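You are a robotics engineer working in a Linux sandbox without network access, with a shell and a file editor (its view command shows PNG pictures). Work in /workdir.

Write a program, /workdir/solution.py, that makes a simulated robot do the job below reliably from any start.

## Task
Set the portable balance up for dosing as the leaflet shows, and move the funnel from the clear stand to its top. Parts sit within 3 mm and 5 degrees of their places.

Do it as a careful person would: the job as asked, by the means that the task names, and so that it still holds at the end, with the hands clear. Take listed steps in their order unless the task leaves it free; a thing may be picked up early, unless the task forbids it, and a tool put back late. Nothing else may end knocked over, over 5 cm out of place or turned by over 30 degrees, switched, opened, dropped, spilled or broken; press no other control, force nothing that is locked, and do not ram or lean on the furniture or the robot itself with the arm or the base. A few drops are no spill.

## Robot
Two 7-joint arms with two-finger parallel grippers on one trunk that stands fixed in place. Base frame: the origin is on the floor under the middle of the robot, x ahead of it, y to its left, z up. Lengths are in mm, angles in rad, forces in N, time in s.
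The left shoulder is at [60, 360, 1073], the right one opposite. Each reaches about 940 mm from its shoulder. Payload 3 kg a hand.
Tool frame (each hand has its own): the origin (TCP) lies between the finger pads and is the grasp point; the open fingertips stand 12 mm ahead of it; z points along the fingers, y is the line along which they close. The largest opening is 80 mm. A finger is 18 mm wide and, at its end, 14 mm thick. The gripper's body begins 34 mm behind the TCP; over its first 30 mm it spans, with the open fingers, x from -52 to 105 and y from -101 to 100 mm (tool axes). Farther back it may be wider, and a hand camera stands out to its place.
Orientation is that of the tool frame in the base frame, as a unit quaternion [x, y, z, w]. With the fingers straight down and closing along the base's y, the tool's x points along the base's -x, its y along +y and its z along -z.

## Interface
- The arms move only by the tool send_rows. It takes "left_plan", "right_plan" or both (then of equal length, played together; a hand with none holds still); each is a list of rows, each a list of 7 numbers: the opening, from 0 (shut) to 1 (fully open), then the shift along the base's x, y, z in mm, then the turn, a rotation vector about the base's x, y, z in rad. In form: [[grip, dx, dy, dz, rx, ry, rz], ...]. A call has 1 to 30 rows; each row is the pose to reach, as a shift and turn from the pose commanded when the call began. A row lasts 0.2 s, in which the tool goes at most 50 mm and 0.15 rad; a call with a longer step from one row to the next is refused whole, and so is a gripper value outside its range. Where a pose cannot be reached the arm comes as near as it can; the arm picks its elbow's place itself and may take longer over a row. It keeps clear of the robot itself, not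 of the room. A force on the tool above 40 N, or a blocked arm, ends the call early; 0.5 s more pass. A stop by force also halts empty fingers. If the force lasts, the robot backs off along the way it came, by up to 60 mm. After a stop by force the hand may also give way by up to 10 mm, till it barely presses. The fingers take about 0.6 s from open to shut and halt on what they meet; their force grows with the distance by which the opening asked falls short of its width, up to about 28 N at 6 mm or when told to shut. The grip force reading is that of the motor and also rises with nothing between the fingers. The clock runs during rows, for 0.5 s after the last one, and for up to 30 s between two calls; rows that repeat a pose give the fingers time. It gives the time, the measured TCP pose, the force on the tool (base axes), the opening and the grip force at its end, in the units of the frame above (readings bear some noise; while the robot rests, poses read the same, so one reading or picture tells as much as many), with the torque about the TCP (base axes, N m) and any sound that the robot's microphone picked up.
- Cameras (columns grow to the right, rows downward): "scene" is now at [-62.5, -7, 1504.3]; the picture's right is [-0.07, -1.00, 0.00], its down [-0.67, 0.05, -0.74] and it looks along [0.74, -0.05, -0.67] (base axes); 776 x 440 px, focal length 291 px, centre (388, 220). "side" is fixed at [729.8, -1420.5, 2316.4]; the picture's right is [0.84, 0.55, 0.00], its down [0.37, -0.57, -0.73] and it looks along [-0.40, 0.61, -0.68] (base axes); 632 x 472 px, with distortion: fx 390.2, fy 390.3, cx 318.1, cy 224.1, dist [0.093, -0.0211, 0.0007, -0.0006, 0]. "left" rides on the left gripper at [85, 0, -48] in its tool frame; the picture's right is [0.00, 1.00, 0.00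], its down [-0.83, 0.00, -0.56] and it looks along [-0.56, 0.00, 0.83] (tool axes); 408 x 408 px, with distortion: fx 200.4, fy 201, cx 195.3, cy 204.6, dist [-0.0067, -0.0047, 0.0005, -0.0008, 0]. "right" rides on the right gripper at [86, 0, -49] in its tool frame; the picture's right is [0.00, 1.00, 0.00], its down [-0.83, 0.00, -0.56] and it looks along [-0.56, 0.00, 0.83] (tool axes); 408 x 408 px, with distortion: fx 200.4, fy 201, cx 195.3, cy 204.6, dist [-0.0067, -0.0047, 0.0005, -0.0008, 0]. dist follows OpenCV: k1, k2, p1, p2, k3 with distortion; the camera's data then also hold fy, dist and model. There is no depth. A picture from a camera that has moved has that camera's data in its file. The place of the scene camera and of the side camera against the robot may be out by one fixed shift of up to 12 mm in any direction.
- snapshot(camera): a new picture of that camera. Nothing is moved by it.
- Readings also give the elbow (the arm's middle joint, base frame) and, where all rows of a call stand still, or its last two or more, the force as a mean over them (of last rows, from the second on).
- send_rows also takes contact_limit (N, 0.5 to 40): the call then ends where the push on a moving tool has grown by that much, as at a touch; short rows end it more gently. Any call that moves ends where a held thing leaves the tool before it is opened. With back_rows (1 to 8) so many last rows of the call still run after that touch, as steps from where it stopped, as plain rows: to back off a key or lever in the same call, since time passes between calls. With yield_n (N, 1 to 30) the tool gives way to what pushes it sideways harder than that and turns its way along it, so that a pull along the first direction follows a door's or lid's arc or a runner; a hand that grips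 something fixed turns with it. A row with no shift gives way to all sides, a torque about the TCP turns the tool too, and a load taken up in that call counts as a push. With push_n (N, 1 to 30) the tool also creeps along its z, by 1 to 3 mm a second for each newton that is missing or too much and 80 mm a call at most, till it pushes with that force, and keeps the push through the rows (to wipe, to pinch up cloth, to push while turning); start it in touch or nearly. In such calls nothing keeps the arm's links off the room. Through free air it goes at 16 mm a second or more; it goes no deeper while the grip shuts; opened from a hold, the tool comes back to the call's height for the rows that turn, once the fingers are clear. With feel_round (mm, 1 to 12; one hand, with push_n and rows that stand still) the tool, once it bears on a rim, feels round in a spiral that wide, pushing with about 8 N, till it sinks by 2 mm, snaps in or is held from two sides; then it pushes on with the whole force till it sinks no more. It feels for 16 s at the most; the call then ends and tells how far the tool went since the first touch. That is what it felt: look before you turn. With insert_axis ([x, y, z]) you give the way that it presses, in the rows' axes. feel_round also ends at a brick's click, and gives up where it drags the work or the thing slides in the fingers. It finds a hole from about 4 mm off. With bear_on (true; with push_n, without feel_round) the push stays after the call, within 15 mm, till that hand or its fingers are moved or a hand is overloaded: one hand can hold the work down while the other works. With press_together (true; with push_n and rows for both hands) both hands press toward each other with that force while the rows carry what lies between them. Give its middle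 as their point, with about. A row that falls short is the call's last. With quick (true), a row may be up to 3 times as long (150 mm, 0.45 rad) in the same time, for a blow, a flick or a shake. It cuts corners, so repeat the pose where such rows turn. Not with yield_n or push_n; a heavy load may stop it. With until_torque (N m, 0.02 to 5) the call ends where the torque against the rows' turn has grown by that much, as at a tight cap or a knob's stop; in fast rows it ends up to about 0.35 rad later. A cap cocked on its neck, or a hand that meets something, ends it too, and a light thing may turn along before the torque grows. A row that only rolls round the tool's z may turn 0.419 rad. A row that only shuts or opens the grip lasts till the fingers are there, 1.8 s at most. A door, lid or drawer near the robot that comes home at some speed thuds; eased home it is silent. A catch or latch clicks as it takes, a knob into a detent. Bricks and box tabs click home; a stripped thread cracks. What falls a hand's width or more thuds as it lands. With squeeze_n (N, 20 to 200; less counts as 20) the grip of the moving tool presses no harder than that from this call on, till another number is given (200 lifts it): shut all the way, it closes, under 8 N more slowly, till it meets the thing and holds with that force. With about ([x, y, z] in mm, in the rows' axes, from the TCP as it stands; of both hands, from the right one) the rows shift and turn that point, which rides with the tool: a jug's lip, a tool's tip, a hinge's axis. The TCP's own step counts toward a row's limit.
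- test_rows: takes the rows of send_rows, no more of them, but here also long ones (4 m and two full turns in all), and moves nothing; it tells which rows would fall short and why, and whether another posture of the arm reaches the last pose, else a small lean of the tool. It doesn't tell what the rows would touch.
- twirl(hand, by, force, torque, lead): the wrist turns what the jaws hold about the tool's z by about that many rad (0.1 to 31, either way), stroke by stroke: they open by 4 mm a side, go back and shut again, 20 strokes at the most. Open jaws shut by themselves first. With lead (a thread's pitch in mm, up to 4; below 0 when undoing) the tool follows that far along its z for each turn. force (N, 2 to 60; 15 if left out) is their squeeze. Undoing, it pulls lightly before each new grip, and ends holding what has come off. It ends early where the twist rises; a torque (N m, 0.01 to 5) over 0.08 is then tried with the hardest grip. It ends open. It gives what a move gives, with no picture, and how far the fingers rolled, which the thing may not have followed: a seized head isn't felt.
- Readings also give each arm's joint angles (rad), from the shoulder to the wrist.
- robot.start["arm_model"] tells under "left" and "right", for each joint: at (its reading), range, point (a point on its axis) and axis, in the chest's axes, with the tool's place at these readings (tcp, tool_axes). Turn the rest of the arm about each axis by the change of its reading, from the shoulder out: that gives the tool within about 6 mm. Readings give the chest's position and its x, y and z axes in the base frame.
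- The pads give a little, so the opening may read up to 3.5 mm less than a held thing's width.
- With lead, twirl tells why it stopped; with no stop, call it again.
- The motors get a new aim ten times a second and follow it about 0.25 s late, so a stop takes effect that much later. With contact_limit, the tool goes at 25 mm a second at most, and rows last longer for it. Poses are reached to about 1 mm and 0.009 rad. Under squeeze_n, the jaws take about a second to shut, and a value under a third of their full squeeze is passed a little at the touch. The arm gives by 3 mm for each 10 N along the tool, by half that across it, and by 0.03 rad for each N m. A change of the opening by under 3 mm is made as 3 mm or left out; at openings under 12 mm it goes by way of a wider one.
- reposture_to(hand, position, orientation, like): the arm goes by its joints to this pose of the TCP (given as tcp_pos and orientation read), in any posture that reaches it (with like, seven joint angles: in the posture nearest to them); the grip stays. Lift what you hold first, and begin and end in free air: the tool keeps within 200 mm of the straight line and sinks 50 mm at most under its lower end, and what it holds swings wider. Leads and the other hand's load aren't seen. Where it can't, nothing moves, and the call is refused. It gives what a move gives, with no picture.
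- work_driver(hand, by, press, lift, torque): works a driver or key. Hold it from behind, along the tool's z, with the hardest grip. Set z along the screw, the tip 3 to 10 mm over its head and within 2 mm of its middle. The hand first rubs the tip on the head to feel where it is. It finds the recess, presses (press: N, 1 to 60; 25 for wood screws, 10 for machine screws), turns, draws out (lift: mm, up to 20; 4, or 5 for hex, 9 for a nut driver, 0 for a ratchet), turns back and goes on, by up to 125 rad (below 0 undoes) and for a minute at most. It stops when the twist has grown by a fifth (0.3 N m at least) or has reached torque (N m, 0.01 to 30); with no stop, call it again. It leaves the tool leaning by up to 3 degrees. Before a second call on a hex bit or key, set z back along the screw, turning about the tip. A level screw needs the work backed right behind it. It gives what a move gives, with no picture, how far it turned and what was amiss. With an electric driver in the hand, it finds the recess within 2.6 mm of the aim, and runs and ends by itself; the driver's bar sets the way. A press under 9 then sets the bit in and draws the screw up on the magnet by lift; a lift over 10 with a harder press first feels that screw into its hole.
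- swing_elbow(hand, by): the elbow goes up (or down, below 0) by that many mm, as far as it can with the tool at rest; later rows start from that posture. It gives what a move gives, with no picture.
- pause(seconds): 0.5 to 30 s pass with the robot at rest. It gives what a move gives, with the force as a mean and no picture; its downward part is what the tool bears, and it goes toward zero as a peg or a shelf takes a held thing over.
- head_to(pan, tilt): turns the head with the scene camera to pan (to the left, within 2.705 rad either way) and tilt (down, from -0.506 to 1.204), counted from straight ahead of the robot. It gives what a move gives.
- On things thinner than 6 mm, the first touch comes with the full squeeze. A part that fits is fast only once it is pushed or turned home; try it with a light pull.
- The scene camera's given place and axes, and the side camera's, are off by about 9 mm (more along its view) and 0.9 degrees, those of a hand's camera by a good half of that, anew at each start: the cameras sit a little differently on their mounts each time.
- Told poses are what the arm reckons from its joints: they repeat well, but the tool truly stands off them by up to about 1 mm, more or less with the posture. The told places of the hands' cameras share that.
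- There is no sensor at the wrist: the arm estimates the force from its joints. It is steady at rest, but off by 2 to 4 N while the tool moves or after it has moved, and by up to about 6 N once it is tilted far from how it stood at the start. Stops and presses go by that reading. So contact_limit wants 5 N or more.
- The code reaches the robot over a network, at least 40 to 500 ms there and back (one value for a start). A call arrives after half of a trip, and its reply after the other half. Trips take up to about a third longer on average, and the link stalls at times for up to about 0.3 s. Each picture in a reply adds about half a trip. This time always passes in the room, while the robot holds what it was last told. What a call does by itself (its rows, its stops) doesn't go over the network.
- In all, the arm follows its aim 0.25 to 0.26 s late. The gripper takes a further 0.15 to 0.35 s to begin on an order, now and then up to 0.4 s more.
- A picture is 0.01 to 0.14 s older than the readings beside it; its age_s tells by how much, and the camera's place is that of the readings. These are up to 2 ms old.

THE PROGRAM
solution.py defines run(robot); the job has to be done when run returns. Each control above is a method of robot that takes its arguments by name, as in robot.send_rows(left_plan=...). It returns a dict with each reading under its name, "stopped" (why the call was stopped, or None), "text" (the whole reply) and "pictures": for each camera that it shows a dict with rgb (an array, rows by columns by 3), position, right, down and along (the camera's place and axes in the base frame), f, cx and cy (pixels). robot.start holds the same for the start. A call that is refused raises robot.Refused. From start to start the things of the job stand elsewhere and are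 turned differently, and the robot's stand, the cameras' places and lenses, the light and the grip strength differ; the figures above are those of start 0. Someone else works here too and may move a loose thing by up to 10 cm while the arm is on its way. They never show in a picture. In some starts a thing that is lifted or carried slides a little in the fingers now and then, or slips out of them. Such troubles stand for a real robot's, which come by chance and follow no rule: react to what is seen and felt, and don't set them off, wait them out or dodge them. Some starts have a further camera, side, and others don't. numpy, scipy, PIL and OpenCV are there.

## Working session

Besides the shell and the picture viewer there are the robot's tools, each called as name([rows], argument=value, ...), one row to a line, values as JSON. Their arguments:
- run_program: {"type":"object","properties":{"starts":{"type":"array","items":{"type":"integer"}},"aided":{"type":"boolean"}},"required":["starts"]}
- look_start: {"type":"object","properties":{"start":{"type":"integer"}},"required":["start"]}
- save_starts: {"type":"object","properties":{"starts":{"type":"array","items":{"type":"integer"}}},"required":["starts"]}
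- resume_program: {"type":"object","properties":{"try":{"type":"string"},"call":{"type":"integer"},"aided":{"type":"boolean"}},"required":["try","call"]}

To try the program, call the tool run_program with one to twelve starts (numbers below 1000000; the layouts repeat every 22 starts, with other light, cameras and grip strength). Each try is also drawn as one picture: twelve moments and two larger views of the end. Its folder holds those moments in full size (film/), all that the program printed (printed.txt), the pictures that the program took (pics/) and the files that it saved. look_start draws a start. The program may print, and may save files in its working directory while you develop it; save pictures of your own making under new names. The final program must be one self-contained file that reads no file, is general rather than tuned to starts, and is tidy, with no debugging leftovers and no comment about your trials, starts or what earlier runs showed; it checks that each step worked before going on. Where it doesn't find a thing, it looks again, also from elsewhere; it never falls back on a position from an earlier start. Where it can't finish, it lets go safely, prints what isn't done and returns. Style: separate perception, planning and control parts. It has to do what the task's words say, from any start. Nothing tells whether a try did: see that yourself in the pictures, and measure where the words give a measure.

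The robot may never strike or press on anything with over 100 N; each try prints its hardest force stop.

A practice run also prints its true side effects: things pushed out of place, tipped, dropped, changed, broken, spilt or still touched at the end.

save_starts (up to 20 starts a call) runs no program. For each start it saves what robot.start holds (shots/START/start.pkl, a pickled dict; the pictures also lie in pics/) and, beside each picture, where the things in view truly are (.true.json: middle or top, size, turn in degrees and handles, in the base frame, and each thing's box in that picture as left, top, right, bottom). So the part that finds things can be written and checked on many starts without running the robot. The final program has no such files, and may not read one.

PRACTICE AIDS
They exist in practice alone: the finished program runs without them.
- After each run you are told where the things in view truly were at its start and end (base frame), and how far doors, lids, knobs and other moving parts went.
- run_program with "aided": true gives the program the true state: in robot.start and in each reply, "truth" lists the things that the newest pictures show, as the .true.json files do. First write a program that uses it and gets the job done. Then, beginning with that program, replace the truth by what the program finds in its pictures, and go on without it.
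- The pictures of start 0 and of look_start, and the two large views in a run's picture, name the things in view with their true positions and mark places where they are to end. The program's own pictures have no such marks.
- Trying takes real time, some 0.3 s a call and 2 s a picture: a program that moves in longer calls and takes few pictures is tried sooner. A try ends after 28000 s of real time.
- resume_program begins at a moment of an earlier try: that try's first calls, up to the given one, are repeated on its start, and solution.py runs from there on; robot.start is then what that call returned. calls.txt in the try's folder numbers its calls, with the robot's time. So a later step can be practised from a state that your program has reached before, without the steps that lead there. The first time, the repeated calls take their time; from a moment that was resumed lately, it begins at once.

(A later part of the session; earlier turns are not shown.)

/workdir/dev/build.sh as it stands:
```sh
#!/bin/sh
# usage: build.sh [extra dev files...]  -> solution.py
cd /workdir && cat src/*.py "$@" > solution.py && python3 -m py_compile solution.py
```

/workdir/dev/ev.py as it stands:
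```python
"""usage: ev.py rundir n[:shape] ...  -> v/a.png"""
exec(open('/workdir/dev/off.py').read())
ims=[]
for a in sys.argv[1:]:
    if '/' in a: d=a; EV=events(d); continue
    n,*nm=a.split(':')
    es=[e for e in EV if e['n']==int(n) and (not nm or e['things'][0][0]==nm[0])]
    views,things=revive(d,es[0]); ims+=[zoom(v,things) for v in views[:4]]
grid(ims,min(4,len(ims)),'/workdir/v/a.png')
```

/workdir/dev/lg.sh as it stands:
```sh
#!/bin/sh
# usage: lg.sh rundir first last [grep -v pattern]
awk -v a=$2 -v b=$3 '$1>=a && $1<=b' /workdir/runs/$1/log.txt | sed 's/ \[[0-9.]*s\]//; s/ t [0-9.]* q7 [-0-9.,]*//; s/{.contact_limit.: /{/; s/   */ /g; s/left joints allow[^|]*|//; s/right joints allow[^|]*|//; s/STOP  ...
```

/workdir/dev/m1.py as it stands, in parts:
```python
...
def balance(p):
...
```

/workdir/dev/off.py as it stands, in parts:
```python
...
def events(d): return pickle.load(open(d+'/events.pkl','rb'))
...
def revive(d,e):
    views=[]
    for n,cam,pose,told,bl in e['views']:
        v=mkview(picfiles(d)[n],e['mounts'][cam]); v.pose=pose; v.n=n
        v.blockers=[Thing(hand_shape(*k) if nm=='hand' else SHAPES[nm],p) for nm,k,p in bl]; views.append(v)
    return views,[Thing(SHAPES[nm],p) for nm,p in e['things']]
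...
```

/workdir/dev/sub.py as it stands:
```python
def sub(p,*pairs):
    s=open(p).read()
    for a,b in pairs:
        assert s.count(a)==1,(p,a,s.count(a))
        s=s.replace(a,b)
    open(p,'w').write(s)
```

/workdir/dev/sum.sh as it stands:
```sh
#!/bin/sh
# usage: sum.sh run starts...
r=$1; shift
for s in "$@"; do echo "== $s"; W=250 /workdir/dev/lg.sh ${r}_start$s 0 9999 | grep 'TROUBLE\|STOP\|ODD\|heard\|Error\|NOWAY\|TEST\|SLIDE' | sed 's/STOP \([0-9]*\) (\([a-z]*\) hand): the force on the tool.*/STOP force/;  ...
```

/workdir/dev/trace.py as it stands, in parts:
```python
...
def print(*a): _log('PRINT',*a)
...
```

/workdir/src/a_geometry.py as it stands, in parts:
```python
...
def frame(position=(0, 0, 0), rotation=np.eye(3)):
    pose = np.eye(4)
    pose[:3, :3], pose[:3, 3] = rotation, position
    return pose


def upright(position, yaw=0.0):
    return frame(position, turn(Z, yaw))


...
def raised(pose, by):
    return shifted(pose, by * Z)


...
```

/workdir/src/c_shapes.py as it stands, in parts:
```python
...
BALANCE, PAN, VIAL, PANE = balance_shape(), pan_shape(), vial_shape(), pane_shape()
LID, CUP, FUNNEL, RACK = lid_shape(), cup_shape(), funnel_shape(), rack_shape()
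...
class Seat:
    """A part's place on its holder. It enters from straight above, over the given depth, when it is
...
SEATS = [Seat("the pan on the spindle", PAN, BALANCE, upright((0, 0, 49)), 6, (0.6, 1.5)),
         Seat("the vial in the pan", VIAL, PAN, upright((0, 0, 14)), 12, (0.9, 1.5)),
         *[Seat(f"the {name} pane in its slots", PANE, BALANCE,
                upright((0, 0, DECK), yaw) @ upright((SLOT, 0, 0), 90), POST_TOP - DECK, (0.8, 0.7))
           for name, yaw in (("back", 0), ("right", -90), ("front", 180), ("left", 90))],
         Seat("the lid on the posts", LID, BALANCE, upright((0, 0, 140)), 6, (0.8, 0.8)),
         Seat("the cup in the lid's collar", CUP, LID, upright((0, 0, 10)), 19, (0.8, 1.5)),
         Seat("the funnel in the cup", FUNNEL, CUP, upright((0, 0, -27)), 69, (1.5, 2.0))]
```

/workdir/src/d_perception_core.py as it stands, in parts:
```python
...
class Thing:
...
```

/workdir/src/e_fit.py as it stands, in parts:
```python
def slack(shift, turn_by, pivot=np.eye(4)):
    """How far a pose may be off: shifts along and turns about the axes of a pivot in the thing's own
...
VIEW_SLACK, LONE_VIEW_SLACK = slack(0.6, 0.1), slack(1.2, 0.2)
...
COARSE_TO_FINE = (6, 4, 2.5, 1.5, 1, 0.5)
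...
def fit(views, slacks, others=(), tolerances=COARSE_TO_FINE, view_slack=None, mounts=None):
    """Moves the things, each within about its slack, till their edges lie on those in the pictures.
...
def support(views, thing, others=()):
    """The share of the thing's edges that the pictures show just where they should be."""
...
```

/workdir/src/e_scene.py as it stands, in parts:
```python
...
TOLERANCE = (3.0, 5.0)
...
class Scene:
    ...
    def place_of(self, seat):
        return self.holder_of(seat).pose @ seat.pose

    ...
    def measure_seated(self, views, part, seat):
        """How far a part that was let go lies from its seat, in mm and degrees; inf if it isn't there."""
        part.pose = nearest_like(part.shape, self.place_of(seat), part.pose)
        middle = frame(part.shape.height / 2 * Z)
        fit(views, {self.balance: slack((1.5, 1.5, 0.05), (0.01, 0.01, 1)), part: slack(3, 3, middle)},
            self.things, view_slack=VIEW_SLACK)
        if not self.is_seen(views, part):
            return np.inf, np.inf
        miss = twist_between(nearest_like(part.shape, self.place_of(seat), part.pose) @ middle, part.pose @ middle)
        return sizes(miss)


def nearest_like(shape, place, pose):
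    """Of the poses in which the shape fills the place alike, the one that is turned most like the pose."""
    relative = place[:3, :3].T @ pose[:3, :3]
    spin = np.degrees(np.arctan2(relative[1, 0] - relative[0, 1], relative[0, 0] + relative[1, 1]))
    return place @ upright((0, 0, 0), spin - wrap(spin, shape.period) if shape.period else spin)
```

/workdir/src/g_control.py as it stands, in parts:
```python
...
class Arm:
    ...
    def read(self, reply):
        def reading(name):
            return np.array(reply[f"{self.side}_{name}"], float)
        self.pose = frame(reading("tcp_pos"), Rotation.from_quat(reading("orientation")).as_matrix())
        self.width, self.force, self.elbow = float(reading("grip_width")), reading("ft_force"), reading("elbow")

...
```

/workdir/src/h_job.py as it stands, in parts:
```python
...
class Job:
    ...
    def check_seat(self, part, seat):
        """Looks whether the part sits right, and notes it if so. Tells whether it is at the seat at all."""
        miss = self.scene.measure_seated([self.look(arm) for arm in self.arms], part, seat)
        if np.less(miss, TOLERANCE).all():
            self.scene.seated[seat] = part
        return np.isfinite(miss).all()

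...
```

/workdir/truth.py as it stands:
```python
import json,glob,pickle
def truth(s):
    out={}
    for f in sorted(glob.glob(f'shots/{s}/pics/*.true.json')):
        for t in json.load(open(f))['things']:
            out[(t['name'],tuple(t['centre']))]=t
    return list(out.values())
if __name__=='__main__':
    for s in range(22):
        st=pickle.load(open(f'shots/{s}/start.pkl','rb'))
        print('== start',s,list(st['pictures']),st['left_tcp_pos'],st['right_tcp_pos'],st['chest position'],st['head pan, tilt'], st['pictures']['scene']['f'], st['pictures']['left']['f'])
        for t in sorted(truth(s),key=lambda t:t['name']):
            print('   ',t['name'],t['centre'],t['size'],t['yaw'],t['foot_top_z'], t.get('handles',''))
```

View /workdir/v/a.png

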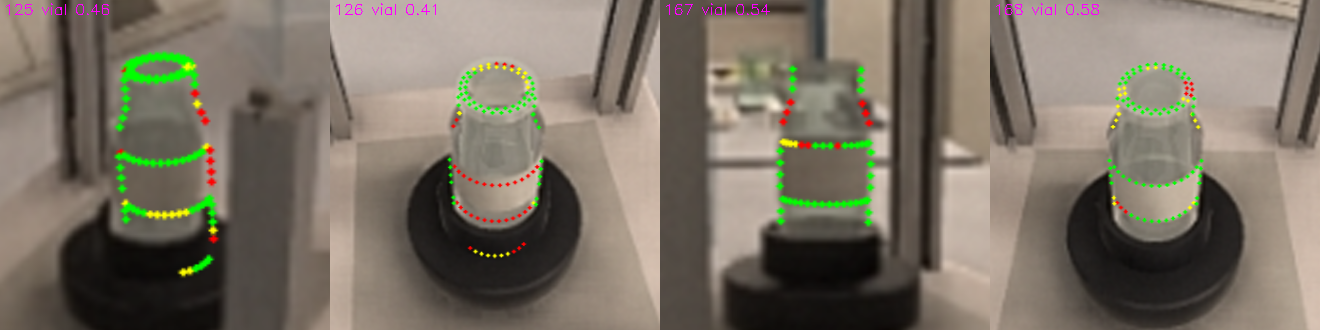

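```bash
cd /workdir && cat > dev/t_seated.py <<'EOF'
exec(open('/workdir/dev/off.py').read())
import re
class Fake(Scene):
    things=property(lambda s:s._things)
def seated_cases(dirs):
    for d in dirs:
        try: EV=events(d)
        except Exception: continue
        L=open(d+'/log.txt').read().split('\n'); S=[(i,l) for i,l in enumerate(L) if l.split(' ')[1:2]==['is_seen']]
        for e,(i,l) in zip(EV,S):
            if 'measure_seated' not in L[i+1] or 'inf' in L[i+1] or 'None' in L[i+1]: continue
            seat=next((s for s in SEATS if s.name in L[i+1]),None)
            if not seat: continue
            yield d,e,seat,l
def scene_of(d,e):
    views,things=revive(d,e)
    for v in views: v.pose=v.told@e['mounts'][v.camera]
    sc=Fake(); sc._things=things[1:]; sc.bench=e['bench']; sc.balance=next(t for t in things if t.shape is BALANCE)
    sc.seated={i:t for i,t in enumerate(things[1:]) if t.shape in (PAN,LID,CUP) and np.linalg.norm((t.position-sc.balance.position)[:2])<10}
    return sc,views,things[0]
if __name__=='__main__':
    dirs=sorted(sum((glob.glob('runs/%s_start*'%r) for r in sys.argv[1].split(',')),[])); R={}
    for d,e,seat,l in seated_cases(dirs):
        if len(sys.argv)>2 and seat.part.name not in sys.argv[2]: continue
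        sc,views,part=scene_of(d,e)
        if len(sys.argv)>3: part_seat=Seat(seat.name,seat.part,seat.holder,raised(seat.pose,-float(sys.argv[3])),seat.depth,seat.play); seat=part_seat
        m=sc.measure_seated(views,part,seat); R.setdefault(seat.part.name,[]).append([*m,support(views,part,sc.things)])
        if len(sys.argv)<4 and (m[0]>2.4 or m[1]>3): print(d,e['n'],seat.name,np.round(m,1))
    for k,r in R.items():
        r=np.array(r); f=r[np.isfinite(r[:,0])]; print(k,len(r),'pass',np.less(r[:,:2],TOLERANCE).all(1).sum(),'mean',f.mean(0),'max',f.max(0),'min',f.min(0))
EOF
ls runs | cut -c1-3 | uniq -c | tail -16 | tr '\n' ' '; OMP_NUM_THREADS=1 python3 dev/t_seated.py 023,024,025,026,027,034
```

```text
      4 019       8 020       1 021       6 022       1 023       6 024       8 025       2 026       3 027       1 028       1 029       1 030       1 031       1 032       2 033       1 034 runs/023_start21 375 the funnel in the cup [2.5 1.1]
runs/024_start11 130 the vial in the pan [3.8 5.5]
runs/025_start13 349 the funnel in the cup [3.  2.2]
runs/034_start33 126 the vial in the pan [3.7 4.3]
runs/034_start33 133 the vial in the pan [3.6 4.4]
pan 16 pass 16 mean [0.42 0.26 0.78] max [0.66 0.53 0.81] min [0.31 0.1  0.69]
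vial 18 pass 15 mean [1.31 1.43 0.56] max [3.79 5.47 0.67] min [0.3  0.32 0.45]
pane 64 pass 64 mean [0.57 0.4  0.8 ] max [2.06 2.94 0.87] min [0.07 0.1  0.72]
lid 15 pass 15 mean [0.66 0.27 0.71] max [1.21 0.53 0.83] min [0.24 0.11 0.62]
cup 15 pass 15 mean [0.63 0.31 0.81] max [0.97 0.62 0.87] min [0.26 0.08 0.75]
funnel 15 pass 15 mean [2.03 0.91 0.57] max [2.99 2.18 0.69] min [1.02 0.1  0.48]
```

```bash
cd /workdir && grep -h 'measure_seated the funnel' runs/02[3-7]*/log.txt runs/034*/log.txt | cut -d' ' -f8- | head -20; grep -h -B1 'measure_seated the funnel' runs/02[3-7]*/log.txt | grep is_seen | sed 's/.*TRUE//' | head; grep -h -B1 'measure_seated the cup' runs/02[3-7]*/log.txt | grep is_seen | sed 's/.*TRUE//' | head
```

```text
[2.5 1.1] [ 1.7 -1.9  2.  -0.7 -0.8  0. ] [0.2s]
[1.8 0.7] [ 1.2  1.6  1.1  0.4 -0.5 -0. ] [0.2s]
[2.2 0.1] [ 0.   0.1  2.2 -0.1  0.  -0. ] [0.1s]
[1.8 1. ] [ 2.3  1.3  0.   0.3 -1.   0. ] [0.2s]
[1.9 0.4] [ 0.9  0.7  1.7  0.2 -0.3 -0. ] [0.1s]
[1.3 0.2] [ 1.3  0.2  0.6 -0.1 -0.2 -0. ] [0.2s]
[1.9 0.7] [ 0.9  1.6  1.2  0.2 -0.6 -0. ] [0.2s]
[2.2 1.8] [ 1.4 -2.8  1.4 -1.7 -0.5 -0. ] [0.2s]
[3.  2.2] [ 4.6 -0.9 -0.2 -0.9 -2.   0. ] [0.2s]
[1.8 1.2] [ 1.4  0.6  1.5 -0.5 -1.2  0. ] [0.1s]
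[2.4 1.7] [ 3.6  0.3  0.8  0.2 -1.7 -0. ] [0.1s]
[2.2 0.7] [ 0.6 -0.4  2.2 -0.6 -0.3  0. ] [0.2s]
[1.  0.4] [ 0.7  0.5  0.8 -0.  -0.4  0. ] [0.2s]
[2.2 0.8] [ 1.1 -0.1  2.1 -0.5 -0.6  0. ] [0.2s]
[2.3 0.5] [ 0.8 -1.4  1.9 -0.2 -0.5 -0. ] [0.2s]
 [781.0, -26.0, 894.0] err [ 1.1 -0.7  1.3] yaw -94.0 tilt 0 [0.0s]
 [769.0, -48.0, 894.0] err [0.4 1.1 1.3] yaw -76.0 tilt 0 [0.0s]
 [778.0, -25.0, 894.0] err [-1.7 -0.3  2.6] yaw -95.0 tilt 0 [0.0s]
 [771.0, -35.0, 894.0] err [0.6 1.6 0.4] yaw -126.0 tilt 0 [0.0s]
 [783.0, -26.0, 894.0] err [0.2 1.4 1. ] yaw -126.0 tilt 0 [0.0s]
 [772.0, -35.0, 894.0] err [ 1.5 -0.1  0.6] yaw -99.0 tilt 0 [0.0s]
 [771.0, -35.0, 894.0] err [-2.2  1.6  3.5] yaw -91.0 tilt 0 [0.0s]
 [781.0, -24.0, 894.0] err [ 2.  -1.7  0.7] yaw -97.0 tilt 0 [0.0s]
 [771.0, -37.0, 894.0] err [ 0.9  0.1 -0.1] yaw -108.0 tilt 0 [0.0s]
 [771.0, -35.0, 894.0] err [-1.6  1.4  3. ] yaw -99.0 tilt 0 [0.0s]
 [780.0, -26.0, 896.0] err [ 1.3  0.5 -0.5] yaw -130.0 tilt 0 [0.0s]
 [768.0, -49.0, 896.0] err [1.  1.2 0.1] yaw -53.0 tilt 0 [0.0s]
 [778.0, -26.0, 896.0] err [-2.2  0.8  0.4] yaw -140.0 tilt 0 [0.0s]
 [771.0, -35.0, 896.0] err [-0.7  1.3  0.1] yaw -149.0 tilt 0 [0.0s]
 [782.0, -26.0, 896.0] err [ 0.2  0.9 -0.6] yaw -149.0 tilt 0 [0.0s]
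 [771.0, -36.0, 896.0] err [ 1.6  0.7 -0.1] yaw -137.0 tilt 0 [0.0s]
 [771.0, -36.0, 896.0] err [-2.7  1.1  2.2] yaw -53.0 tilt 0 [0.0s]
 [780.0, -24.0, 896.0] err [ 2.5 -0.4 -0.4] yaw -135.0 tilt 0 [0.0s]
 [770.0, -37.0, 896.0] err [-1.4  0.5  0.2] yaw -139.0 tilt 0 [0.0s]
 [771.0, -36.0, 896.0] err [-2.3  1.5  1.5] yaw -136.0 tilt 0 [0.0s]
```

```bash
cd /workdir && cp -r src dev/src_bak_034 && python3 - <<'EOF'
exec(open('dev/sub.py').read())
sub('src/e_scene.py',('''        part.pose = nearest_like(part.shape, self.place_of(seat), part.pose)
        middle = frame(part.shape.height / 2 * Z)
        fit(views, {self.balance: slack((1.5, 1.5, 0.05), (0.01, 0.01, 1)), part: slack(3, 3, middle)},
            self.things, view_slack=VIEW_SLACK)
''','''        place, middle = nearest_like(part.shape, self.place_of(seat), part.pose), frame(part.shape.height / 2 * Z)
        trials = [Thing(part.shape, raised(place, height)) for height in (0, 0, seat.depth / 2)]
        for trial, tolerances in zip(trials, (COARSE_TO_FINE[3:], COARSE_TO_FINE, COARSE_TO_FINE)):
            fit(views, {trial: slack(3, 3, middle)}, self.things, tolerances)
        part.pose = max(trials, key=lambda trial: support(views, trial, self.things)).pose
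        fit(views, {self.balance: slack((1.5, 1.5, 0.05), (0.01, 0.01, 1)), part: slack(1, 1, middle)},
            self.things, COARSE_TO_FINE[3:], VIEW_SLACK)
'''))
sub('src/c_shapes.py',('upright((0, 0, -27)), 69','upright((0, 0, -26)), 68'))
EOF
OMP_NUM_THREADS=1 python3 dev/t_seated.py 023,024,025,026,027,034; echo; OMP_NUM_THREADS=1 python3 dev/t_seated.py 023,024,034 pan,vial,pane,lid,cup,funnel 5
```

```text
pan 16 pass 16 mean [0.47 0.3  0.78] max [0.66 0.81 0.81] min [0.36 0.08 0.68]
vial 18 pass 18 mean [0.98 0.77 0.59] max [1.68 1.61 0.67] min [0.4  0.28 0.51]
pane 64 pass 64 mean [0.73 0.38 0.8 ] max [1.63 0.74 0.87] min [0.04 0.1  0.67]
lid 15 pass 15 mean [0.73 0.27 0.71] max [1.31 0.53 0.83] min [0.26 0.09 0.61]
cup 15 pass 15 mean [0.73 0.58 0.82] max [1.22 1.13 0.88] min [0.37 0.04 0.75]
funnel 15 pass 15 mean [1.43 0.78 0.57] max [2.09 2.01 0.69] min [0.53 0.18 0.48]

pan 8 pass 0 mean [4.87 0.28 0.79] max [5.19 0.62 0.8 ] min [4.44 0.09 0.75]
vial 10 pass 0 mean [4.8  1.29 0.58] max [5.53 6.1  0.67] min [3.89 0.19 0.44]
pane 32 pass 0 mean [4.39 0.4  0.8 ] max [4.95 0.77 0.86] min [3.34 0.11 0.72]
lid 8 pass 0 mean [5.12 0.27 0.74] max [5.46 0.52 0.83] min [4.56 0.12 0.66]
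cup 8 pass 0 mean [4.65 0.45 0.82] max [4.91 0.76 0.86] min [4.16 0.17 0.75]
funnel 8 pass 0 mean [5.5  1.29 0.56] max [6.45 3.36 0.65] min [4.6  0.21 0.43]
```

```bash
cd /workdir && python3 - <<'EOF'
exec(open('dev/sub.py').read())
sub('src/h_job.py',('if np.less(miss, TOLERANCE).all():','if np.less(miss, np.minimum(3 * np.array(seat.play), TOLERANCE)).all():'))
EOF
dev/build.sh dev/trace.py && cat > dev/chk.sh <<'EOF'
#!/bin/sh
# usage: chk.sh run  -> one block per start: troubles, unseen things, the closing print
for d in /workdir/runs/$1_start*; do s=${d##*start}; /workdir/dev/sum.sh $1 $s; grep 'is_seen.*False' $d/log.txt | cut -c1-110 | head -${F:-3}; grep 'PRINT' $d/log.txt | grep -v 'Trying again\|is set up'; done
EOF
chmod +x dev/chk.sh
```

```text
(no output)
```

run_program(starts=[22,23,24,25,26,27,28,29,30,31], aided=true)

```text
start 22: the program ran to its end; ended at 593 s after 353 calls; force stops 0; side effects: none; picture: runs/035_start22/film.png
truly, at the start (base frame, mm): black vial pan middle [618.0, -160.0, 738.0], turned -79.0 degrees; dosing vial middle [679.0, -326.0, 753.0], turned -109.0 degrees; glass pane middle [722.0, 281.0, 782.0], turned -3.0 degrees; glass pane middle [720.0, 241.0, 782.0], turned -3.0 degrees; glass pane middle [718.0, 201.0, 782.0], turned -3.0 degrees; glass pane middle [716.0, 161.0, 782.0], turned -3.0 degrees; shield lid middle [864.0, 125.0, 740.0], turned -85.0 degrees; black funnel cup middle [843.0, -267.0, 810.0], turned -74.0 degrees; powder funnel middle [862.0, -334.0, 795.0], turned -74.0 degrees; portable balance middle [780.0, -50.0, 798.0], turned -90.0 degrees; pane rack middle [719.0, 221.0, 739.0], turned -93.0 degrees; clear stand middle [853.0, -301.0, 767.0], turned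 -74.0 degrees
truly, at the end (base frame, mm): black vial pan middle [767.0, -48.0, 787.0], turned -64.0 degrees; dosing vial middle [768.0, -48.0, 816.0], turned -101.0 degrees; glass pane middle [754.0, 6.0, 820.0], turned 14.0 degrees; glass pane middle [712.0, -63.0, 820.0], turned -76.0 degrees; glass pane middle [781.0, -104.0, 820.0], turned 14.0 degrees; glass pane middle [823.0, -34.0, 820.0], turned -76.0 degrees; shield lid middle [768.0, -48.0, 880.0], turned -76.0 degrees; black funnel cup middle [768.0, -48.0, 896.0], turned -54.0 degrees; powder funnel middle [768.0, -48.0, 894.0], turned -77.0 degrees; pane rack middle [719.0, 220.0, 739.0], turned -93.0 degrees; clear stand middle [854.0, -297.0, 767.0], turned -75.0 degrees

start 23: the program ran to its end; ended at 754 s after 444 calls; force stops 0; side effects: none; picture: runs/035_start23/film.png
truly, at the start (base frame, mm): black vial pan middle [615.0, -124.0, 738.0], turned -93.0 degrees; dosing vial middle [635.0, -288.0, 753.0], turned -89.0 degrees; glass pane middle [684.0, 237.0, 782.0], turned 15.0 degrees; glass pane middle [695.0, 199.0, 782.0], turned 15.0 degrees; glass pane middle [705.0, 160.0, 782.0], turned 15.0 degrees; glass pane middle [716.0, 122.0, 782.0], turned 15.0 degrees; shield lid middle [879.0, 203.0, 740.0], turned -91.0 degrees; black funnel cup middle [870.0, -246.0, 810.0], turned -120.0 degrees; powder funnel middle [835.0, -306.0, 795.0], turned -120.0 degrees; pane rack middle [700.0, 180.0, 739.0], turned -75.0 degrees; portable balance middle [780.0, -50.0, 798.0], turned -90.0 degrees; clear stand middle [852.0, -277.0, 767.0], turned -120.0 degrees
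truly, at the end (base frame, mm): black vial pan middle [780.0, -26.0, 787.0], turned -77.0 degrees; dosing vial middle [780.0, -26.0, 816.0], turned -73.0 degrees; glass pane middle [725.0, -40.0, 820.0], turned -74.0 degrees; glass pane middle [796.0, -80.0, 820.0], turned 16.0 degrees; glass pane middle [835.0, -9.0, 820.0], turned -75.0 degrees; glass pane middle [764.0, 30.0, 820.0], turned -164.0 degrees; shield lid middle [780.0, -26.0, 880.0], turned -74.0 degrees; black funnel cup middle [780.0, -26.0, 896.0], turned -135.0 degrees; powder funnel middle [780.0, -26.0, 894.0], turned -121.0 degrees; pane rack middle [700.0, 179.0, 739.0], turned -75.0 degrees; clear stand middle [853.0, -279.0, 767.0], turned -121.0 degrees

start 24: the program ran to its end; ended at 660 s after 449 calls; force stops 0; side effects: none; picture: runs/035_start24/film.png
truly, at the start (base frame, mm): black vial pan middle [733.0, -240.0, 738.0], turned -108.0 degrees; dosing vial middle [735.0, -334.0, 753.0], turned -81.0 degrees; glass pane middle [737.0, 205.0, 782.0], turned -14.0 degrees; glass pane middle [728.0, 167.0, 782.0], turned -14.0 degrees; glass pane middle [719.0, 128.0, 782.0], turned -14.0 degrees; glass pane middle [709.0, 89.0, 782.0], turned -14.0 degrees; shield lid middle [909.0, 225.0, 740.0], turned -84.0 degrees; black funnel cup middle [842.0, -305.0, 810.0], turned -71.0 degrees; powder funnel middle [865.0, -371.0, 795.0], turned -71.0 degrees; pane rack middle [723.0, 147.0, 739.0], turned -104.0 degrees; portable balance middle [780.0, -50.0, 798.0], turned -90.0 degrees
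truly, at the end (base frame, mm): black vial pan middle [778.0, -25.0, 787.0], turned -69.0 degrees; dosing vial middle [778.0, -25.0, 816.0], turned -72.0 degrees; glass pane middle [761.0, 29.0, 820.0], turned 17.0 degrees; glass pane middle [724.0, -42.0, 820.0], turned -73.0 degrees; glass pane middle [795.0, -80.0, 820.0], turned 17.0 degrees; glass pane middle [833.0, -9.0, 820.0], turned -73.0 degrees; shield lid middle [778.0, -25.0, 880.0], turned -73.0 degrees; black funnel cup middle [779.0, -25.0, 896.0], turned -53.0 degrees; powder funnel middle [779.0, -25.0, 894.0], turned -70.0 degrees; pane rack middle [725.0, 153.0, 739.0], turned -104.0 degrees; clear stand middle [854.0, -340.0, 767.0], turned -71.0 degrees

start 25: the program ran to its end; ended at 707 s after 385 calls; force stops 0; side effects: none; picture: runs/035_start25/film.png
truly, at the start (base frame, mm): black vial pan middle [716.0, -259.0, 738.0], turned -91.0 degrees; dosing vial middle [661.0, -342.0, 753.0], turned -124.0 degrees; glass pane middle [626.0, 237.0, 782.0], turned 5.0 degrees; glass pane middle [629.0, 197.0, 782.0], turned 5.0 degrees; glass pane middle [633.0, 157.0, 782.0], turned 5.0 degrees; glass pane middle [636.0, 117.0, 782.0], turned 5.0 degrees; shield lid middle [834.0, 223.0, 740.0], turned -53.0 degrees; black funnel cup middle [858.0, -306.0, 810.0], turned -122.0 degrees; powder funnel middle [821.0, -366.0, 795.0], turned -122.0 degrees; pane rack middle [631.0, 177.0, 739.0], turned -85.0 degrees; clear stand middle [839.0, -337.0, 767.0], turned -122.0 degrees; portable balance middle [780.0, -50.0, 798.0], turned -90.0 degrees
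truly, at the end (base frame, mm): black vial pan middle [779.0, -24.0, 787.0], turned -76.0 degrees; dosing vial middle [780.0, -24.0, 816.0], turned -109.0 degrees; glass pane middle [763.0, 30.0, 820.0], turned 16.0 degrees; glass pane middle [724.0, -41.0, 820.0], turned -74.0 degrees; glass pane middle [795.0, -79.0, 820.0], turned 16.0 degrees; glass pane middle [834.0, -10.0, 820.0], turned -74.0 degrees; shield lid middle [780.0, -25.0, 880.0], turned 16.0 degrees; black funnel cup middle [780.0, -24.0, 896.0], turned -128.0 degrees; powder funnel middle [780.0, -24.0, 894.0], turned -120.0 degrees; pane rack middle [631.0, 174.0, 739.0], turned -85.0 degrees; clear stand middle [839.0, -334.0, 767.0], turned -122.0 degrees

start 26: the program ran to its end; ended at 607 s after 359 calls; force stops 0; side effects: none; picture: runs/035_start26/film.png
truly, at the start (base frame, mm): black vial pan middle [746.0, -252.0, 738.0], turned -114.0 degrees; dosing vial middle [664.0, -289.0, 753.0], turned -85.0 degrees; glass pane middle [668.0, 269.0, 782.0], turned -1.0 degrees; glass pane middle [667.0, 229.0, 782.0], turned -1.0 degrees; glass pane middle [666.0, 189.0, 782.0], turned -1.0 degrees; glass pane middle [666.0, 149.0, 782.0], turned -1.0 degrees; shield lid middle [839.0, 243.0, 740.0], turned -109.0 degrees; black funnel cup middle [849.0, -259.0, 810.0], turned -95.0 degrees; powder funnel middle [843.0, -329.0, 795.0], turned -95.0 degrees; pane rack middle [667.0, 209.0, 739.0], turned -91.0 degrees; clear stand middle [846.0, -295.0, 767.0], turned -95.0 degrees; portable balance middle [780.0, -50.0, 798.0], turned -90.0 degrees
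truly, at the end (base frame, mm): black vial pan middle [779.0, -24.0, 787.0], turned -90.0 degrees; dosing vial middle [780.0, -25.0, 816.0], turned -75.0 degrees; glass pane middle [762.0, 30.0, 820.0], turned 16.0 degrees; glass pane middle [724.0, -40.0, 820.0], turned -73.0 degrees; glass pane middle [795.0, -78.0, 820.0], turned 17.0 degrees; glass pane middle [833.0, -8.0, 820.0], turned -73.0 degrees; shield lid middle [780.0, -24.0, 880.0], turned -73.0 degrees; black funnel cup middle [780.0, -24.0, 896.0], turned -131.0 degrees; powder funnel middle [780.0, -24.0, 894.0], turned -95.0 degrees; pane rack middle [667.0, 210.0, 739.0], turned -91.0 degrees; clear stand middle [847.0, -297.0, 767.0], turned -95.0 degrees

start 27: the program ran to its end; ended at 543 s after 375 calls; force stops 0; side effects: none; picture: runs/035_start27/film.png
truly, at the start (base frame, mm): black vial pan middle [681.0, -188.0, 738.0], turned -100.0 degrees; dosing vial middle [614.0, -249.0, 753.0], turned -99.0 degrees; glass pane middle [684.0, 205.0, 782.0], turned -22.0 degrees; glass pane middle [669.0, 168.0, 782.0], turned -22.0 degrees; glass pane middle [653.0, 131.0, 782.0], turned -22.0 degrees; glass pane middle [638.0, 94.0, 782.0], turned -22.0 degrees; shield lid middle [891.0, 211.0, 740.0], turned -116.0 degrees; black funnel cup middle [827.0, -276.0, 810.0], turned -61.0 degrees; powder funnel middle [861.0, -338.0, 795.0], turned -61.0 degrees; pane rack middle [661.0, 150.0, 739.0], turned -112.0 degrees; portable balance middle [780.0, -50.0, 798.0], turned -90.0 degrees; clear stand middle [845.0, -308.0, 767.0], turned -61.0 degrees
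truly, at the end (base frame, mm): black vial pan middle [771.0, -35.0, 787.0], turned -97.0 degrees; dosing vial middle [771.0, -35.0, 816.0], turned -93.0 degrees; glass pane middle [826.0, -21.0, 820.0], turned -75.0 degrees; glass pane middle [787.0, -90.0, 820.0], turned 15.0 degrees; glass pane middle [717.0, -50.0, 820.0], turned -75.0 degrees; glass pane middle [757.0, 20.0, 820.0], turned 15.0 degrees; shield lid middle [771.0, -35.0, 880.0], turned -75.0 degrees; black funnel cup middle [771.0, -34.0, 896.0], turned -55.0 degrees; powder funnel middle [771.0, -34.0, 894.0], turned -56.0 degrees; pane rack middle [661.0, 150.0, 739.0], turned -112.0 degrees; clear stand middle [844.0, -306.0, 767.0], turned -61.0 degrees

start 28: the program ran to its end; ended at 544 s after 378 calls; force stops 0; side effects: none; picture: runs/035_start28/film.png
truly, at the start (base frame, mm): black vial pan middle [667.0, -184.0, 738.0], turned -92.0 degrees; dosing vial middle [810.0, -372.0, 753.0], turned -79.0 degrees; glass pane middle [668.0, 310.0, 782.0], turned 22.0 degrees; glass pane middle [683.0, 273.0, 782.0], turned 22.0 degrees; glass pane middle [698.0, 236.0, 782.0], turned 22.0 degrees; glass pane middle [713.0, 199.0, 782.0], turned 22.0 degrees; shield lid middle [899.0, 240.0, 740.0], turned -81.0 degrees; black funnel cup middle [901.0, -205.0, 810.0], turned -128.0 degrees; powder funnel middle [858.0, -260.0, 795.0], turned -128.0 degrees
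truly, at the end (base frame, mm): black vial pan middle [779.0, -25.0, 787.0], turned -106.0 degrees; dosing vial middle [780.0, -26.0, 816.0], turned -94.0 degrees; glass pane middle [834.0, -9.0, 820.0], turned -74.0 degrees; glass pane middle [794.0, -80.0, 820.0], turned 16.0 degrees; glass pane middle [724.0, -40.0, 820.0], turned -74.0 degrees; glass pane middle [763.0, 29.0, 820.0], turned 16.0 degrees; shield lid middle [779.0, -25.0, 880.0], turned -75.0 degrees; black funnel cup middle [780.0, -25.0, 896.0], turned -149.0 degrees; powder funnel middle [780.0, -25.0, 894.0], turned -126.0 degrees; pane rack middle [691.0, 254.0, 739.0], turned -68.0 degrees

start 29: the program ran to its end; ended at 621 s after 416 calls; force stops 0; side effects: none; picture: runs/035_start29/film.png
truly, at the start (base frame, mm): black vial pan middle [626.0, -115.0, 738.0], turned -91.0 degrees; dosing vial middle [713.0, -205.0, 753.0], turned -98.0 degrees; glass pane middle [630.0, 196.0, 782.0], turned 1.0 degrees; glass pane middle [630.0, 156.0, 782.0], turned 1.0 degrees; glass pane middle [631.0, 116.0, 782.0], turned 1.0 degrees; glass pane middle [631.0, 76.0, 782.0], turned 1.0 degrees; shield lid middle [816.0, 132.0, 740.0], turned -89.0 degrees; black funnel cup middle [894.0, -194.0, 810.0], turned -77.0 degrees; powder funnel middle [909.0, -263.0, 795.0], turned -77.0 degrees; pane rack middle [631.0, 136.0, 739.0], turned -89.0 degrees; portable balance middle [780.0, -50.0, 798.0], turned -90.0 degrees
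truly, at the end (base frame, mm): black vial pan middle [767.0, -42.0, 787.0], turned 103.0 degrees; dosing vial middle [767.0, -41.0, 816.0], turned -85.0 degrees; glass pane middle [753.0, 14.0, 820.0], turned 15.0 degrees; glass pane middle [713.0, -56.0, 820.0], turned -75.0 degrees; glass pane middle [781.0, -97.0, 820.0], turned 15.0 degrees; glass pane middle [822.0, -27.0, 820.0], turned -75.0 degrees; shield lid middle [768.0, -41.0, 880.0], turned -75.0 degrees; black funnel cup middle [768.0, -40.0, 896.0], turned -64.0 degrees; powder funnel middle [768.0, -40.0, 894.0], turned -80.0 degrees; pane rack middle [631.0, 136.0, 739.0], turned -89.0 degrees

start 30: the program ran to its end; ended at 624 s after 417 calls; force stops 0; side effects: none; picture: runs/035_start30/film.png
truly, at the start (base frame, mm): black vial pan middle [848.0, -216.0, 738.0], turned -114.0 degrees; dosing vial middle [622.0, -266.0, 753.0], turned -67.0 degrees; glass pane middle [642.0, 247.0, 782.0], turned 32.0 degrees; glass pane middle [663.0, 213.0, 782.0], turned 32.0 degrees; glass pane middle [684.0, 179.0, 782.0], turned 32.0 degrees; glass pane middle [706.0, 145.0, 782.0], turned 32.0 degrees; shield lid middle [926.0, 174.0, 740.0], turned -100.0 degrees; black funnel cup middle [811.0, -316.0, 810.0], turned -99.0 degrees; powder funnel middle [801.0, -385.0, 795.0], turned -99.0 degrees; pane rack middle [674.0, 196.0, 739.0], turned -58.0 degrees; clear stand middle [806.0, -351.0, 767.0], turned -99.0 degrees; portable balance middle [780.0, -50.0, 798.0], turned -90.0 degrees
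truly, at the end (base frame, mm): black vial pan middle [771.0, -35.0, 787.0], turned 42.0 degrees; dosing vial middle [771.0, -35.0, 816.0], turned -53.0 degrees; glass pane middle [758.0, 21.0, 820.0], turned 14.0 degrees; glass pane middle [716.0, -49.0, 820.0], turned -76.0 degrees; glass pane middle [827.0, -22.0, 820.0], turned -76.0 degrees; glass pane middle [785.0, -91.0, 820.0], turned -166.0 degrees; shield lid middle [772.0, -35.0, 880.0], turned -76.0 degrees; black funnel cup middle [772.0, -35.0, 896.0], turned -128.0 degrees; powder funnel middle [772.0, -35.0, 894.0], turned -99.0 degrees; pane rack middle [672.0, 198.0, 739.0], turned -57.0 degrees; clear stand middle [806.0, -350.0, 767.0], turned -99.0 degrees

start 31: the program ran to its end; ended at 567 s after 390 calls; force stops 0; side effects: none; picture: runs/035_start31/film.png
truly, at the start (base frame, mm): black vial pan middle [632.0, -221.0, 738.0], turned -64.0 degrees; dosing vial middle [825.0, -381.0, 753.0], turned -70.0 degrees; glass pane middle [676.0, 224.0, 782.0], turned -6.0 degrees; glass pane middle [672.0, 184.0, 782.0], turned -6.0 degrees; glass pane middle [668.0, 144.0, 782.0], turned -6.0 degrees; glass pane middle [664.0, 104.0, 782.0], turned -6.0 degrees; shield lid middle [897.0, 212.0, 740.0], turned -86.0 degrees; black funnel cup middle [809.0, -237.0, 810.0], turned -89.0 degrees; powder funnel middle [810.0, -307.0, 795.0], turned -89.0 degrees; clear stand middle [809.0, -273.0, 767.0], turned -89.0 degrees; pane rack middle [670.0, 164.0, 739.0], turned -96.0 degrees; portable balance middle [780.0, -50.0, 798.0], turned -90.0 degrees
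truly, at the end (base frame, mm): black vial pan middle [778.0, -23.0, 787.0], turned -47.0 degrees; dosing vial middle [779.0, -23.0, 816.0], turned -134.0 degrees; glass pane middle [794.0, -78.0, 820.0], turned 17.0 degrees; glass pane middle [832.0, -7.0, 820.0], turned -73.0 degrees; glass pane middle [724.0, -41.0, 820.0], turned -73.0 degrees; glass pane middle [761.0, 31.0, 820.0], turned 17.0 degrees; shield lid middle [778.0, -24.0, 880.0], turned -73.0 degrees; black funnel cup middle [778.0, -25.0, 896.0], turned -50.0 degrees; powder funnel middle [778.0, -25.0, 894.0], turned -88.0 degrees; pane rack middle [670.0, 163.0, 739.0], turned -96.0 degrees; clear stand middle [809.0, -272.0, 767.0], turned -89.0 degrees
```

```bash
cd /workdir && dev/chk.sh 035
```

```text
== 22
130 try_travel NOWAY left [634.9 98.9 970.2] [-47.8 25.8 -0.2] -> [700.3 162.3 919. ] [-2.8 35. 0. ]
== 23
281 rows l 8 [ 0. 0. -30.] g36 {7.0} -> [711.8 13.9 879.9] f [-1.3 0.3 -0.8] w 35.8 STOP force
281 rows r 8 [ 0. 0. -30.] g36 {7.0} -> [742.1 -95.3 881.8] f [ 2.4 -0.2 0.5] w 35.8 STOP force
281 TROUBLE a finger met something at the balance's posts
288 is_seen pane False (718.2 122.5 733.0 y15.3 l0.0) 0.00 TRUE [716.0, 122.0, 782.0] err [2.2 0.5 0. ] yaw 15
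== 24
118 measure_held vial True off seat [-0.4 -0.1 -2.8 -0.1 0.4 0. ] SLIDE [ -0.6 0. -19. ]
270 measure_held pane True off seat [ -1.9 1.1 108.9 0.2 0.5 -0.1] SLIDE [ 0.2 1.1 -21.5]
338 rows l 9 [ 0. 0. 30.] g0 {12.0} -> [907.9 226.5 784.3] f [-1.2 -3.6 -0.1] w 38.2 STOP 9 (left hand): the held thing left the t
338 TROUBLE the lid slipped out of the fingers
== 25
284 TROUBLE the lid was not between the fingers
283 is_seen lid False (826.7 222.8 727.2 y-61.3 l0.0) 0.09 TRUE [774.0, 199.0, 740.0] err [52.7 23.8  1.7] yaw
== 26
== 27
223 measure_held pane True off seat [ 1.8 -1. 122.8 0.1 -0.1 -0. ] SLIDE [-0.3 -1.1 -7.5]
295 try_travel NOWAY right [ 763.8 -236.3 957.4] [88.2 45.3 -0.3] -> [ 827.7 -275.3 916.7] [-7.5 5. 0. ]
== 28
308 try_travel NOWAY right [ 772.8 -226.2 956.8] [87.6 45.8 0.1] -> [ 900. -206. 917.2] [15. 25. 0.]
== 29
305 try_travel NOWAY right [ 785.7 -225.6 991.1] [95.9 35.8 0.1] -> [ 891.5 -193.2 918. ] [-22.5 30. 0. ]
374 TROUBLE the funnel does not seem to sit right
== 30
173 try_travel NOWAY left [639.7 112. 969.3] [-48. 25.7 -0.1] -> [671.4 172.5 918.4] [32.3 35. 0. ]
== 31
144 try_travel NOWAY left [797.7 178.1 886.9] [-95.8 45.3 -0.6] -> [657.7 185.6 919.5] [-6. 35. 0.]
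321 try_travel NOWAY right [ 770. -225.9 958.1] [88.3 45.8 -0.3] -> [ 807.6 -236.9 917.9] [-37.5 10. 0. ]
```

```bash
cd /workdir && grep -n 'plan_\|TROUBLE\|measure_seated' runs/035_start23/log.txt | cut -d: -f2- | cut -c1-190 | head -24; W=170 dev/lg.sh 035_start23 264 292 'TEXT'
```

```text
40 plan_balance_move (777.6 -23.4 725.0 y17.2 l0.0) 26 [1.0s]
62 plan_step the pan on the spindle right cost 0.6 grasp [-0.3  0.  28.2] pick [-0.  5.  0.] spare 206 place [14.9  5.   0. ] spare 27 whole True [1.3s]
93 measure_seated the pan on the spindle [0.7 0.2] [ 0.3 -0.4 -0.4  0.1 -0.1 -0. ] [0.2s]
94 plan_step the vial in the pan right cost 1.0 grasp [-0.6  0.  33.4] pick [ 0. 10. -0.] spare 246 place [14.9 10.1  0.1] spare 45 whole True [1.5s]
125 measure_seated the vial in the pan [0.8 0.9] [ 0.6 -1.  -0.1 -0.6 -0.6  0. ] [0.2s]
126 plan_balance_move (777.6 -23.4 725.0 y17.2 l0.0) 26 [1.0s]
148 plan_step the back pane in its slots left cost 6.2 grasp [-14.2   0.   89. ] pick [15. 40.  0.] spare 221 place [-74.6  40.   -0. ] spare 26 whole True [0.8s]
179 measure_seated the back pane in its slots [1.6 1.1] [-0.2  1.  -0.8 -0.3  0.5  0.9] [0.2s]
179 plan_step the right pane in its slots left cost 5.4 grasp [-14.    0.   86.2] pick [14.8 35.   0. ] spare 238 place [15.4 35.   0. ] spare 26 whole True [0.9s]
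213 measure_seated the right pane in its slots [0.8 0.7] [-0.5 -0.5 -0.7 -0.3  0.6 -0. ] [0.2s]
213 plan_step the front pane in its slots left cost 0.5 grasp [-0.6  0.  80.4] pick [14.9 10.   0. ] spare 197 place [-74.5  10.   -0. ] spare 56 whole True [0.2s]
269 measure_seated the front pane in its slots [0.6 0.2] [-0.1 -0.2 -0.6 -0.1  0.2 -0.1] [0.2s]
269 plan_balance_move (777.6 -23.4 725.0 y17.2 l0.0) 26 [1.3s]
281 TROUBLE a finger met something at the balance's posts
310 plan_step the left pane in its slots left cost 0.8 grasp [ 0.6  0.  80.4] pick [ 15.  -10.    0.1] spare 76 place [-164.1  -10.     0. ] spare 55 whole True [0.3s]
345 measure_seated the left pane in its slots [0.3 0.9] [ 0.8 -0.1  0.   0.2 -0.8  0.2] [0.3s]
345 plan_step the lid on the posts left cost 1.1 grasp [-0.4 -1.4 30.2] pick [-16.4  25.    0. ] spare 31 place [ 0.5 25.   0. ] spare 61 whole True [0.5s]
377 measure_seated the lid on the posts [1.1 0.1] [ 0.6  0.6  0.7  0.1  0.  -0. ] [0.4s]
377 plan_step the cup in the lid's collar right cost 3.4 grasp [-0.9  0.  37.9] pick [15. 15.  0.] spare 36 place [ 0.6 15.1  0.1] spare 59 whole True [4.9s]
408 measure_seated the cup in the lid's collar [0.9 0.6] [-0.6 -0.4 -0.5  0.4  0.5  0. ] [0.2s]
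408 plan_step the funnel in the cup right cost 0.2 grasp [-0.6  0.  89.4] pick [-0. 10.  0.] spare 64 place [0.6 9.5 0.5] spare 42 whole True [0.8s]
438 measure_seated the funnel in the cup [0.5 0.6] [ 0.2  0.3 -0.4  0.1 -0.6  0. ] [0.3s]
264 rows l 30 [ 0. 0. -86.8] g0 {10} -> [724.7 -41.8 857.4] f [-1.2 0.5 0.4] w 2.8
265 rows l 3 [ 0. 0. -6.] g0 {10} -> [724.6 -41.8 851.4] f [-0.3 0.6 1.8] w 2.8
266 rows l 3 [0. 0. 0.] g20 -> [724.7 -41.7 851.4] f [-0.3 0.9 1.1] w 19.8
267 rows l 16 [ 0. 0. 66.] g20 {12.0} -> [724.6 -41.5 917.5] f [-1. -0.8 -1.4] w 19.8
269 is_seen pane True (725.8 -40.7 770.2 y-74.6 l0.2) 0.71 0.79 err [ 0.9 -0.8 -0.8] yaw -74.0 tilt 0
269 measure_seated the front pane in its slots [0.6 0.2] [-0.1 -0.2 -0.6 -0.1 0.2 -0.1]
269 plan_balance_move (777.6 -23.4 725.0 y17.2 l0.0) 26
271 rows l 12 [-224.6 371.5 107.5] g20 -> [ 499.6 329.9 1024.4] f [ 1.2 -0.8 -1. ] w 19.8
273 rows r 10 [-102.2 -152.6 35.4] g80 -> [ 499.4 -329.7 1025.3] f [ 1.6 -0.8 1.1] w 80.0
275 rows l 12 [ 212.3 -316.2 -106.4] g36 -> [712.4 13.6 918. ] f [-1.4 0.6 0.3] w 35.8
277 rows r 16 [ 242.5 235.1 -107.3] g36 -> [742.8 -94.6 918.2] f [ 0.2 0.3 -1. ] w 35.6
279 is_seen balance True (780.4 -26.0 725.0 y15.3 l0.0) 0.80 0.71 err [0.5 0.1 0. ] yaw -74.0 tilt 0
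280 rows l 4 [ -0.5 -0.3 -30. ] g36 -> [711.7 14. 888.5] f [-0.6 0.9 0.2] w 35.8
280 rows r 4 [ -0.8 -0.4 -30. ] g36 -> [742. -94.9 887.8] f [ 1.8 -1.2 -0.4] w 35.6
281 rows l 8 [ 0. 0. -30.] g36 {7.0} -> [711.8 13.9 879.9] f [-1.3 0.3 -0.8] w 35.8 STOP 4 (right hand): the force on the tool changed by as much as was asked; the comman
281 rows r 8 [ 0. 0. -30.] g36 {7.0} -> [742.1 -95.3 881.8] f [ 2.4 -0.2 0.5] w 35.8 STOP 4 (right hand): the force on the tool changed by as much as was asked; the comma
281 TROUBLE a finger met something at the balance's posts
281 PRINT Trying again, as a finger met something at the balance's posts.
282 rows l 3 [0. 0. 0.] g48 -> [711.8 13.8 880. ] f [-1.3 0.4 -0.8] w 47.8
283 rows l 4 [ 0. 0. 37.] g48 -> [711.5 13.6 916.5] f [-0.5 -0.1 -0.9] w 47.8
284 rows r 3 [0. 0. 0.] g48 -> [741.2 -95.3 882. ] f [2.1 0. 0.8] w 47.5
285 rows r 4 [ 0. 0. 35.] g48 -> [741.8 -95.2 917. ] f [ 0.9 1.5 -0.4] w 47.6
287 is_seen balance True (780.5 -24.6 725.0 y15.9 l0.0) 0.55 0.47 err [0.6 1.1 0. ] yaw -74.0 tilt 0
287 seek balance True (780.5 -24.6 725.0 y15.9 l0.0)
288 is_seen rack True (702.4 180.4 725.0 y15.3 l0.0) 0.67 err [2.4 1.4 0. ] yaw -75.0 tilt 0
288 seek rack True (702.4 180.4 725.0 y15.3 l0.0)
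288 is_seen pane False (718.2 122.5 733.0 y15.3 l0.0) 0.00 err [2.2 0.5 0. ] yaw 15.0 tilt 0
288 seek pane False (718.2 122.5 733.0 y15.3 l0.0)
290 rows r 16 [-241.8 -234.8 108. ] g48 -> [ 500.1 -329.3 1024.8] f [ 0.7 1.2 -0.6] w 47.6
292 rows l 12 [-37.2 216.4 116.4] g80 -> [ 675. 230.2 1033. ] f [ 0.8 -1. 0. ] w 79.8
```

```bash
cd /workdir && W=170 dev/lg.sh 035_start29 364 380 'TEXT' | head -30; grep measure_seated runs/035_start29/log.txt | tail -3
```

```text
364 rows r 2 [-0.1 0.4 0.5] g0 {12.0} -> [ 765.4 -39.6 1013. ] f [0.2 1.5 0.3] w 54.9
365 rows r 2 [-0.1 -0.8 0.3] g0 {12.0} -> [ 765.7 -40.7 1013.6] f [-0.2 1.8 0.3] w 54.9
366 rows r 2 [-0.4 0.3 -0.3] g0 {12.0} -> [ 765.1 -40.7 1013.8] f [0. 1.8 0.3] w 54.9
368 is_seen funnel True (764.8 -40.0 921.8 y0.3 l1.2) 0.45 0.50 err [-1.3 0.8 0.8] yaw -85.0 tilt 1
368 is_seen cup True (765.9 -40.3 875.1 y-7.7 l0.7) 0.82 0.69 err [-0.9 0.6 0.1] yaw -63.0 tilt 0
368 measure_held funnel True off seat [-1.6 0.6 72.7 0.1 0.6 0. ] slid [-2.1 0.3 -1.5]
369 rows r 11 [ 0. 0. -13.] g0 {7.0} -> [ 765.4 -40.8 1000.9] f [-0.4 0.8 0.8] w 54.9
370 rows r 22 [ 0. 0. -59.8] g0 {10} -> [765. -40.5 940.9] f [0.3 0. 0.6] w 54.9
371 rows r 3 [0. 0. 0.] g72 -> [765. -40.5 940.9] f [0.2 0.2 0.8] w 71.8
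372 rows r 13 [ 0. 0. 51.2] g72 {12.0} -> [764.9 -40.6 991.5] f [-0.2 1.6 0.7] w 71.8
374 is_seen funnel True (764.6 -35.3 851.4 y0.3 l2.4) 0.47 0.53 err [-3. 3.9 3.4] yaw -85.0 tilt 0
374 measure_seated the funnel in the cup [4.5 2.5] [-1. 5. 2.3 2.1 -1.4 -0. ]
374 TROUBLE the funnel does not seem to sit right
374 PRINT Trying again, as the funnel does not seem to sit right.
375 rows l 3 [0. 0. 0.] g80 -> [ 784.2 143.8 1035.5] f [ 1.6 0.1 -1.1] w 79.4
376 rows r 3 [0. 0. 0.] g80 -> [764.9 -40.6 991.4] f [-0.2 1.6 0.7] w 79.8
378 is_seen balance True (766.7 -40.5 726.1 y14.8 l0.0) 0.62 0.18 err [-0.3 0.8 1.1] yaw -75.0 tilt 0
378 seek balance True (766.7 -40.5 726.1 y14.8 l0.0)
380 is_seen funnel True (764.8 -35.5 851.3 y0.3 l2.4) 0.47 0.53 err [-2.8 3.8 3.3] yaw -85.0 tilt 0
380 measure_seated the funnel in the cup [4.6 2.4] [-1.1 4.9 2.2 2. -1.4 0. ]
380 plan_step the funnel in the cup right cost 0.1 grasp [-0.3 0. 88.7] pick [-7.4 5.5 2.3] spare 52 place [-0.3 4.4 0.2] spare 43 whole True
374 measure_seated the funnel in the cup [4.5 2.5] [-1.   5.   2.3  2.1 -1.4 -0. ] [0.3s]
380 measure_seated the funnel in the cup [4.6 2.4] [-1.1  4.9  2.2  2.  -1.4  0. ] [0.3s]
410 measure_seated the funnel in the cup [0.7 0.5] [ 0.7  0.3  0.7  0.1 -0.5 -0. ] [0.3s]
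```

```bash
cd /workdir && python3 dev/ev.py runs/035_start29 374:funnel 410:funnel
```

```text
(no output)
```

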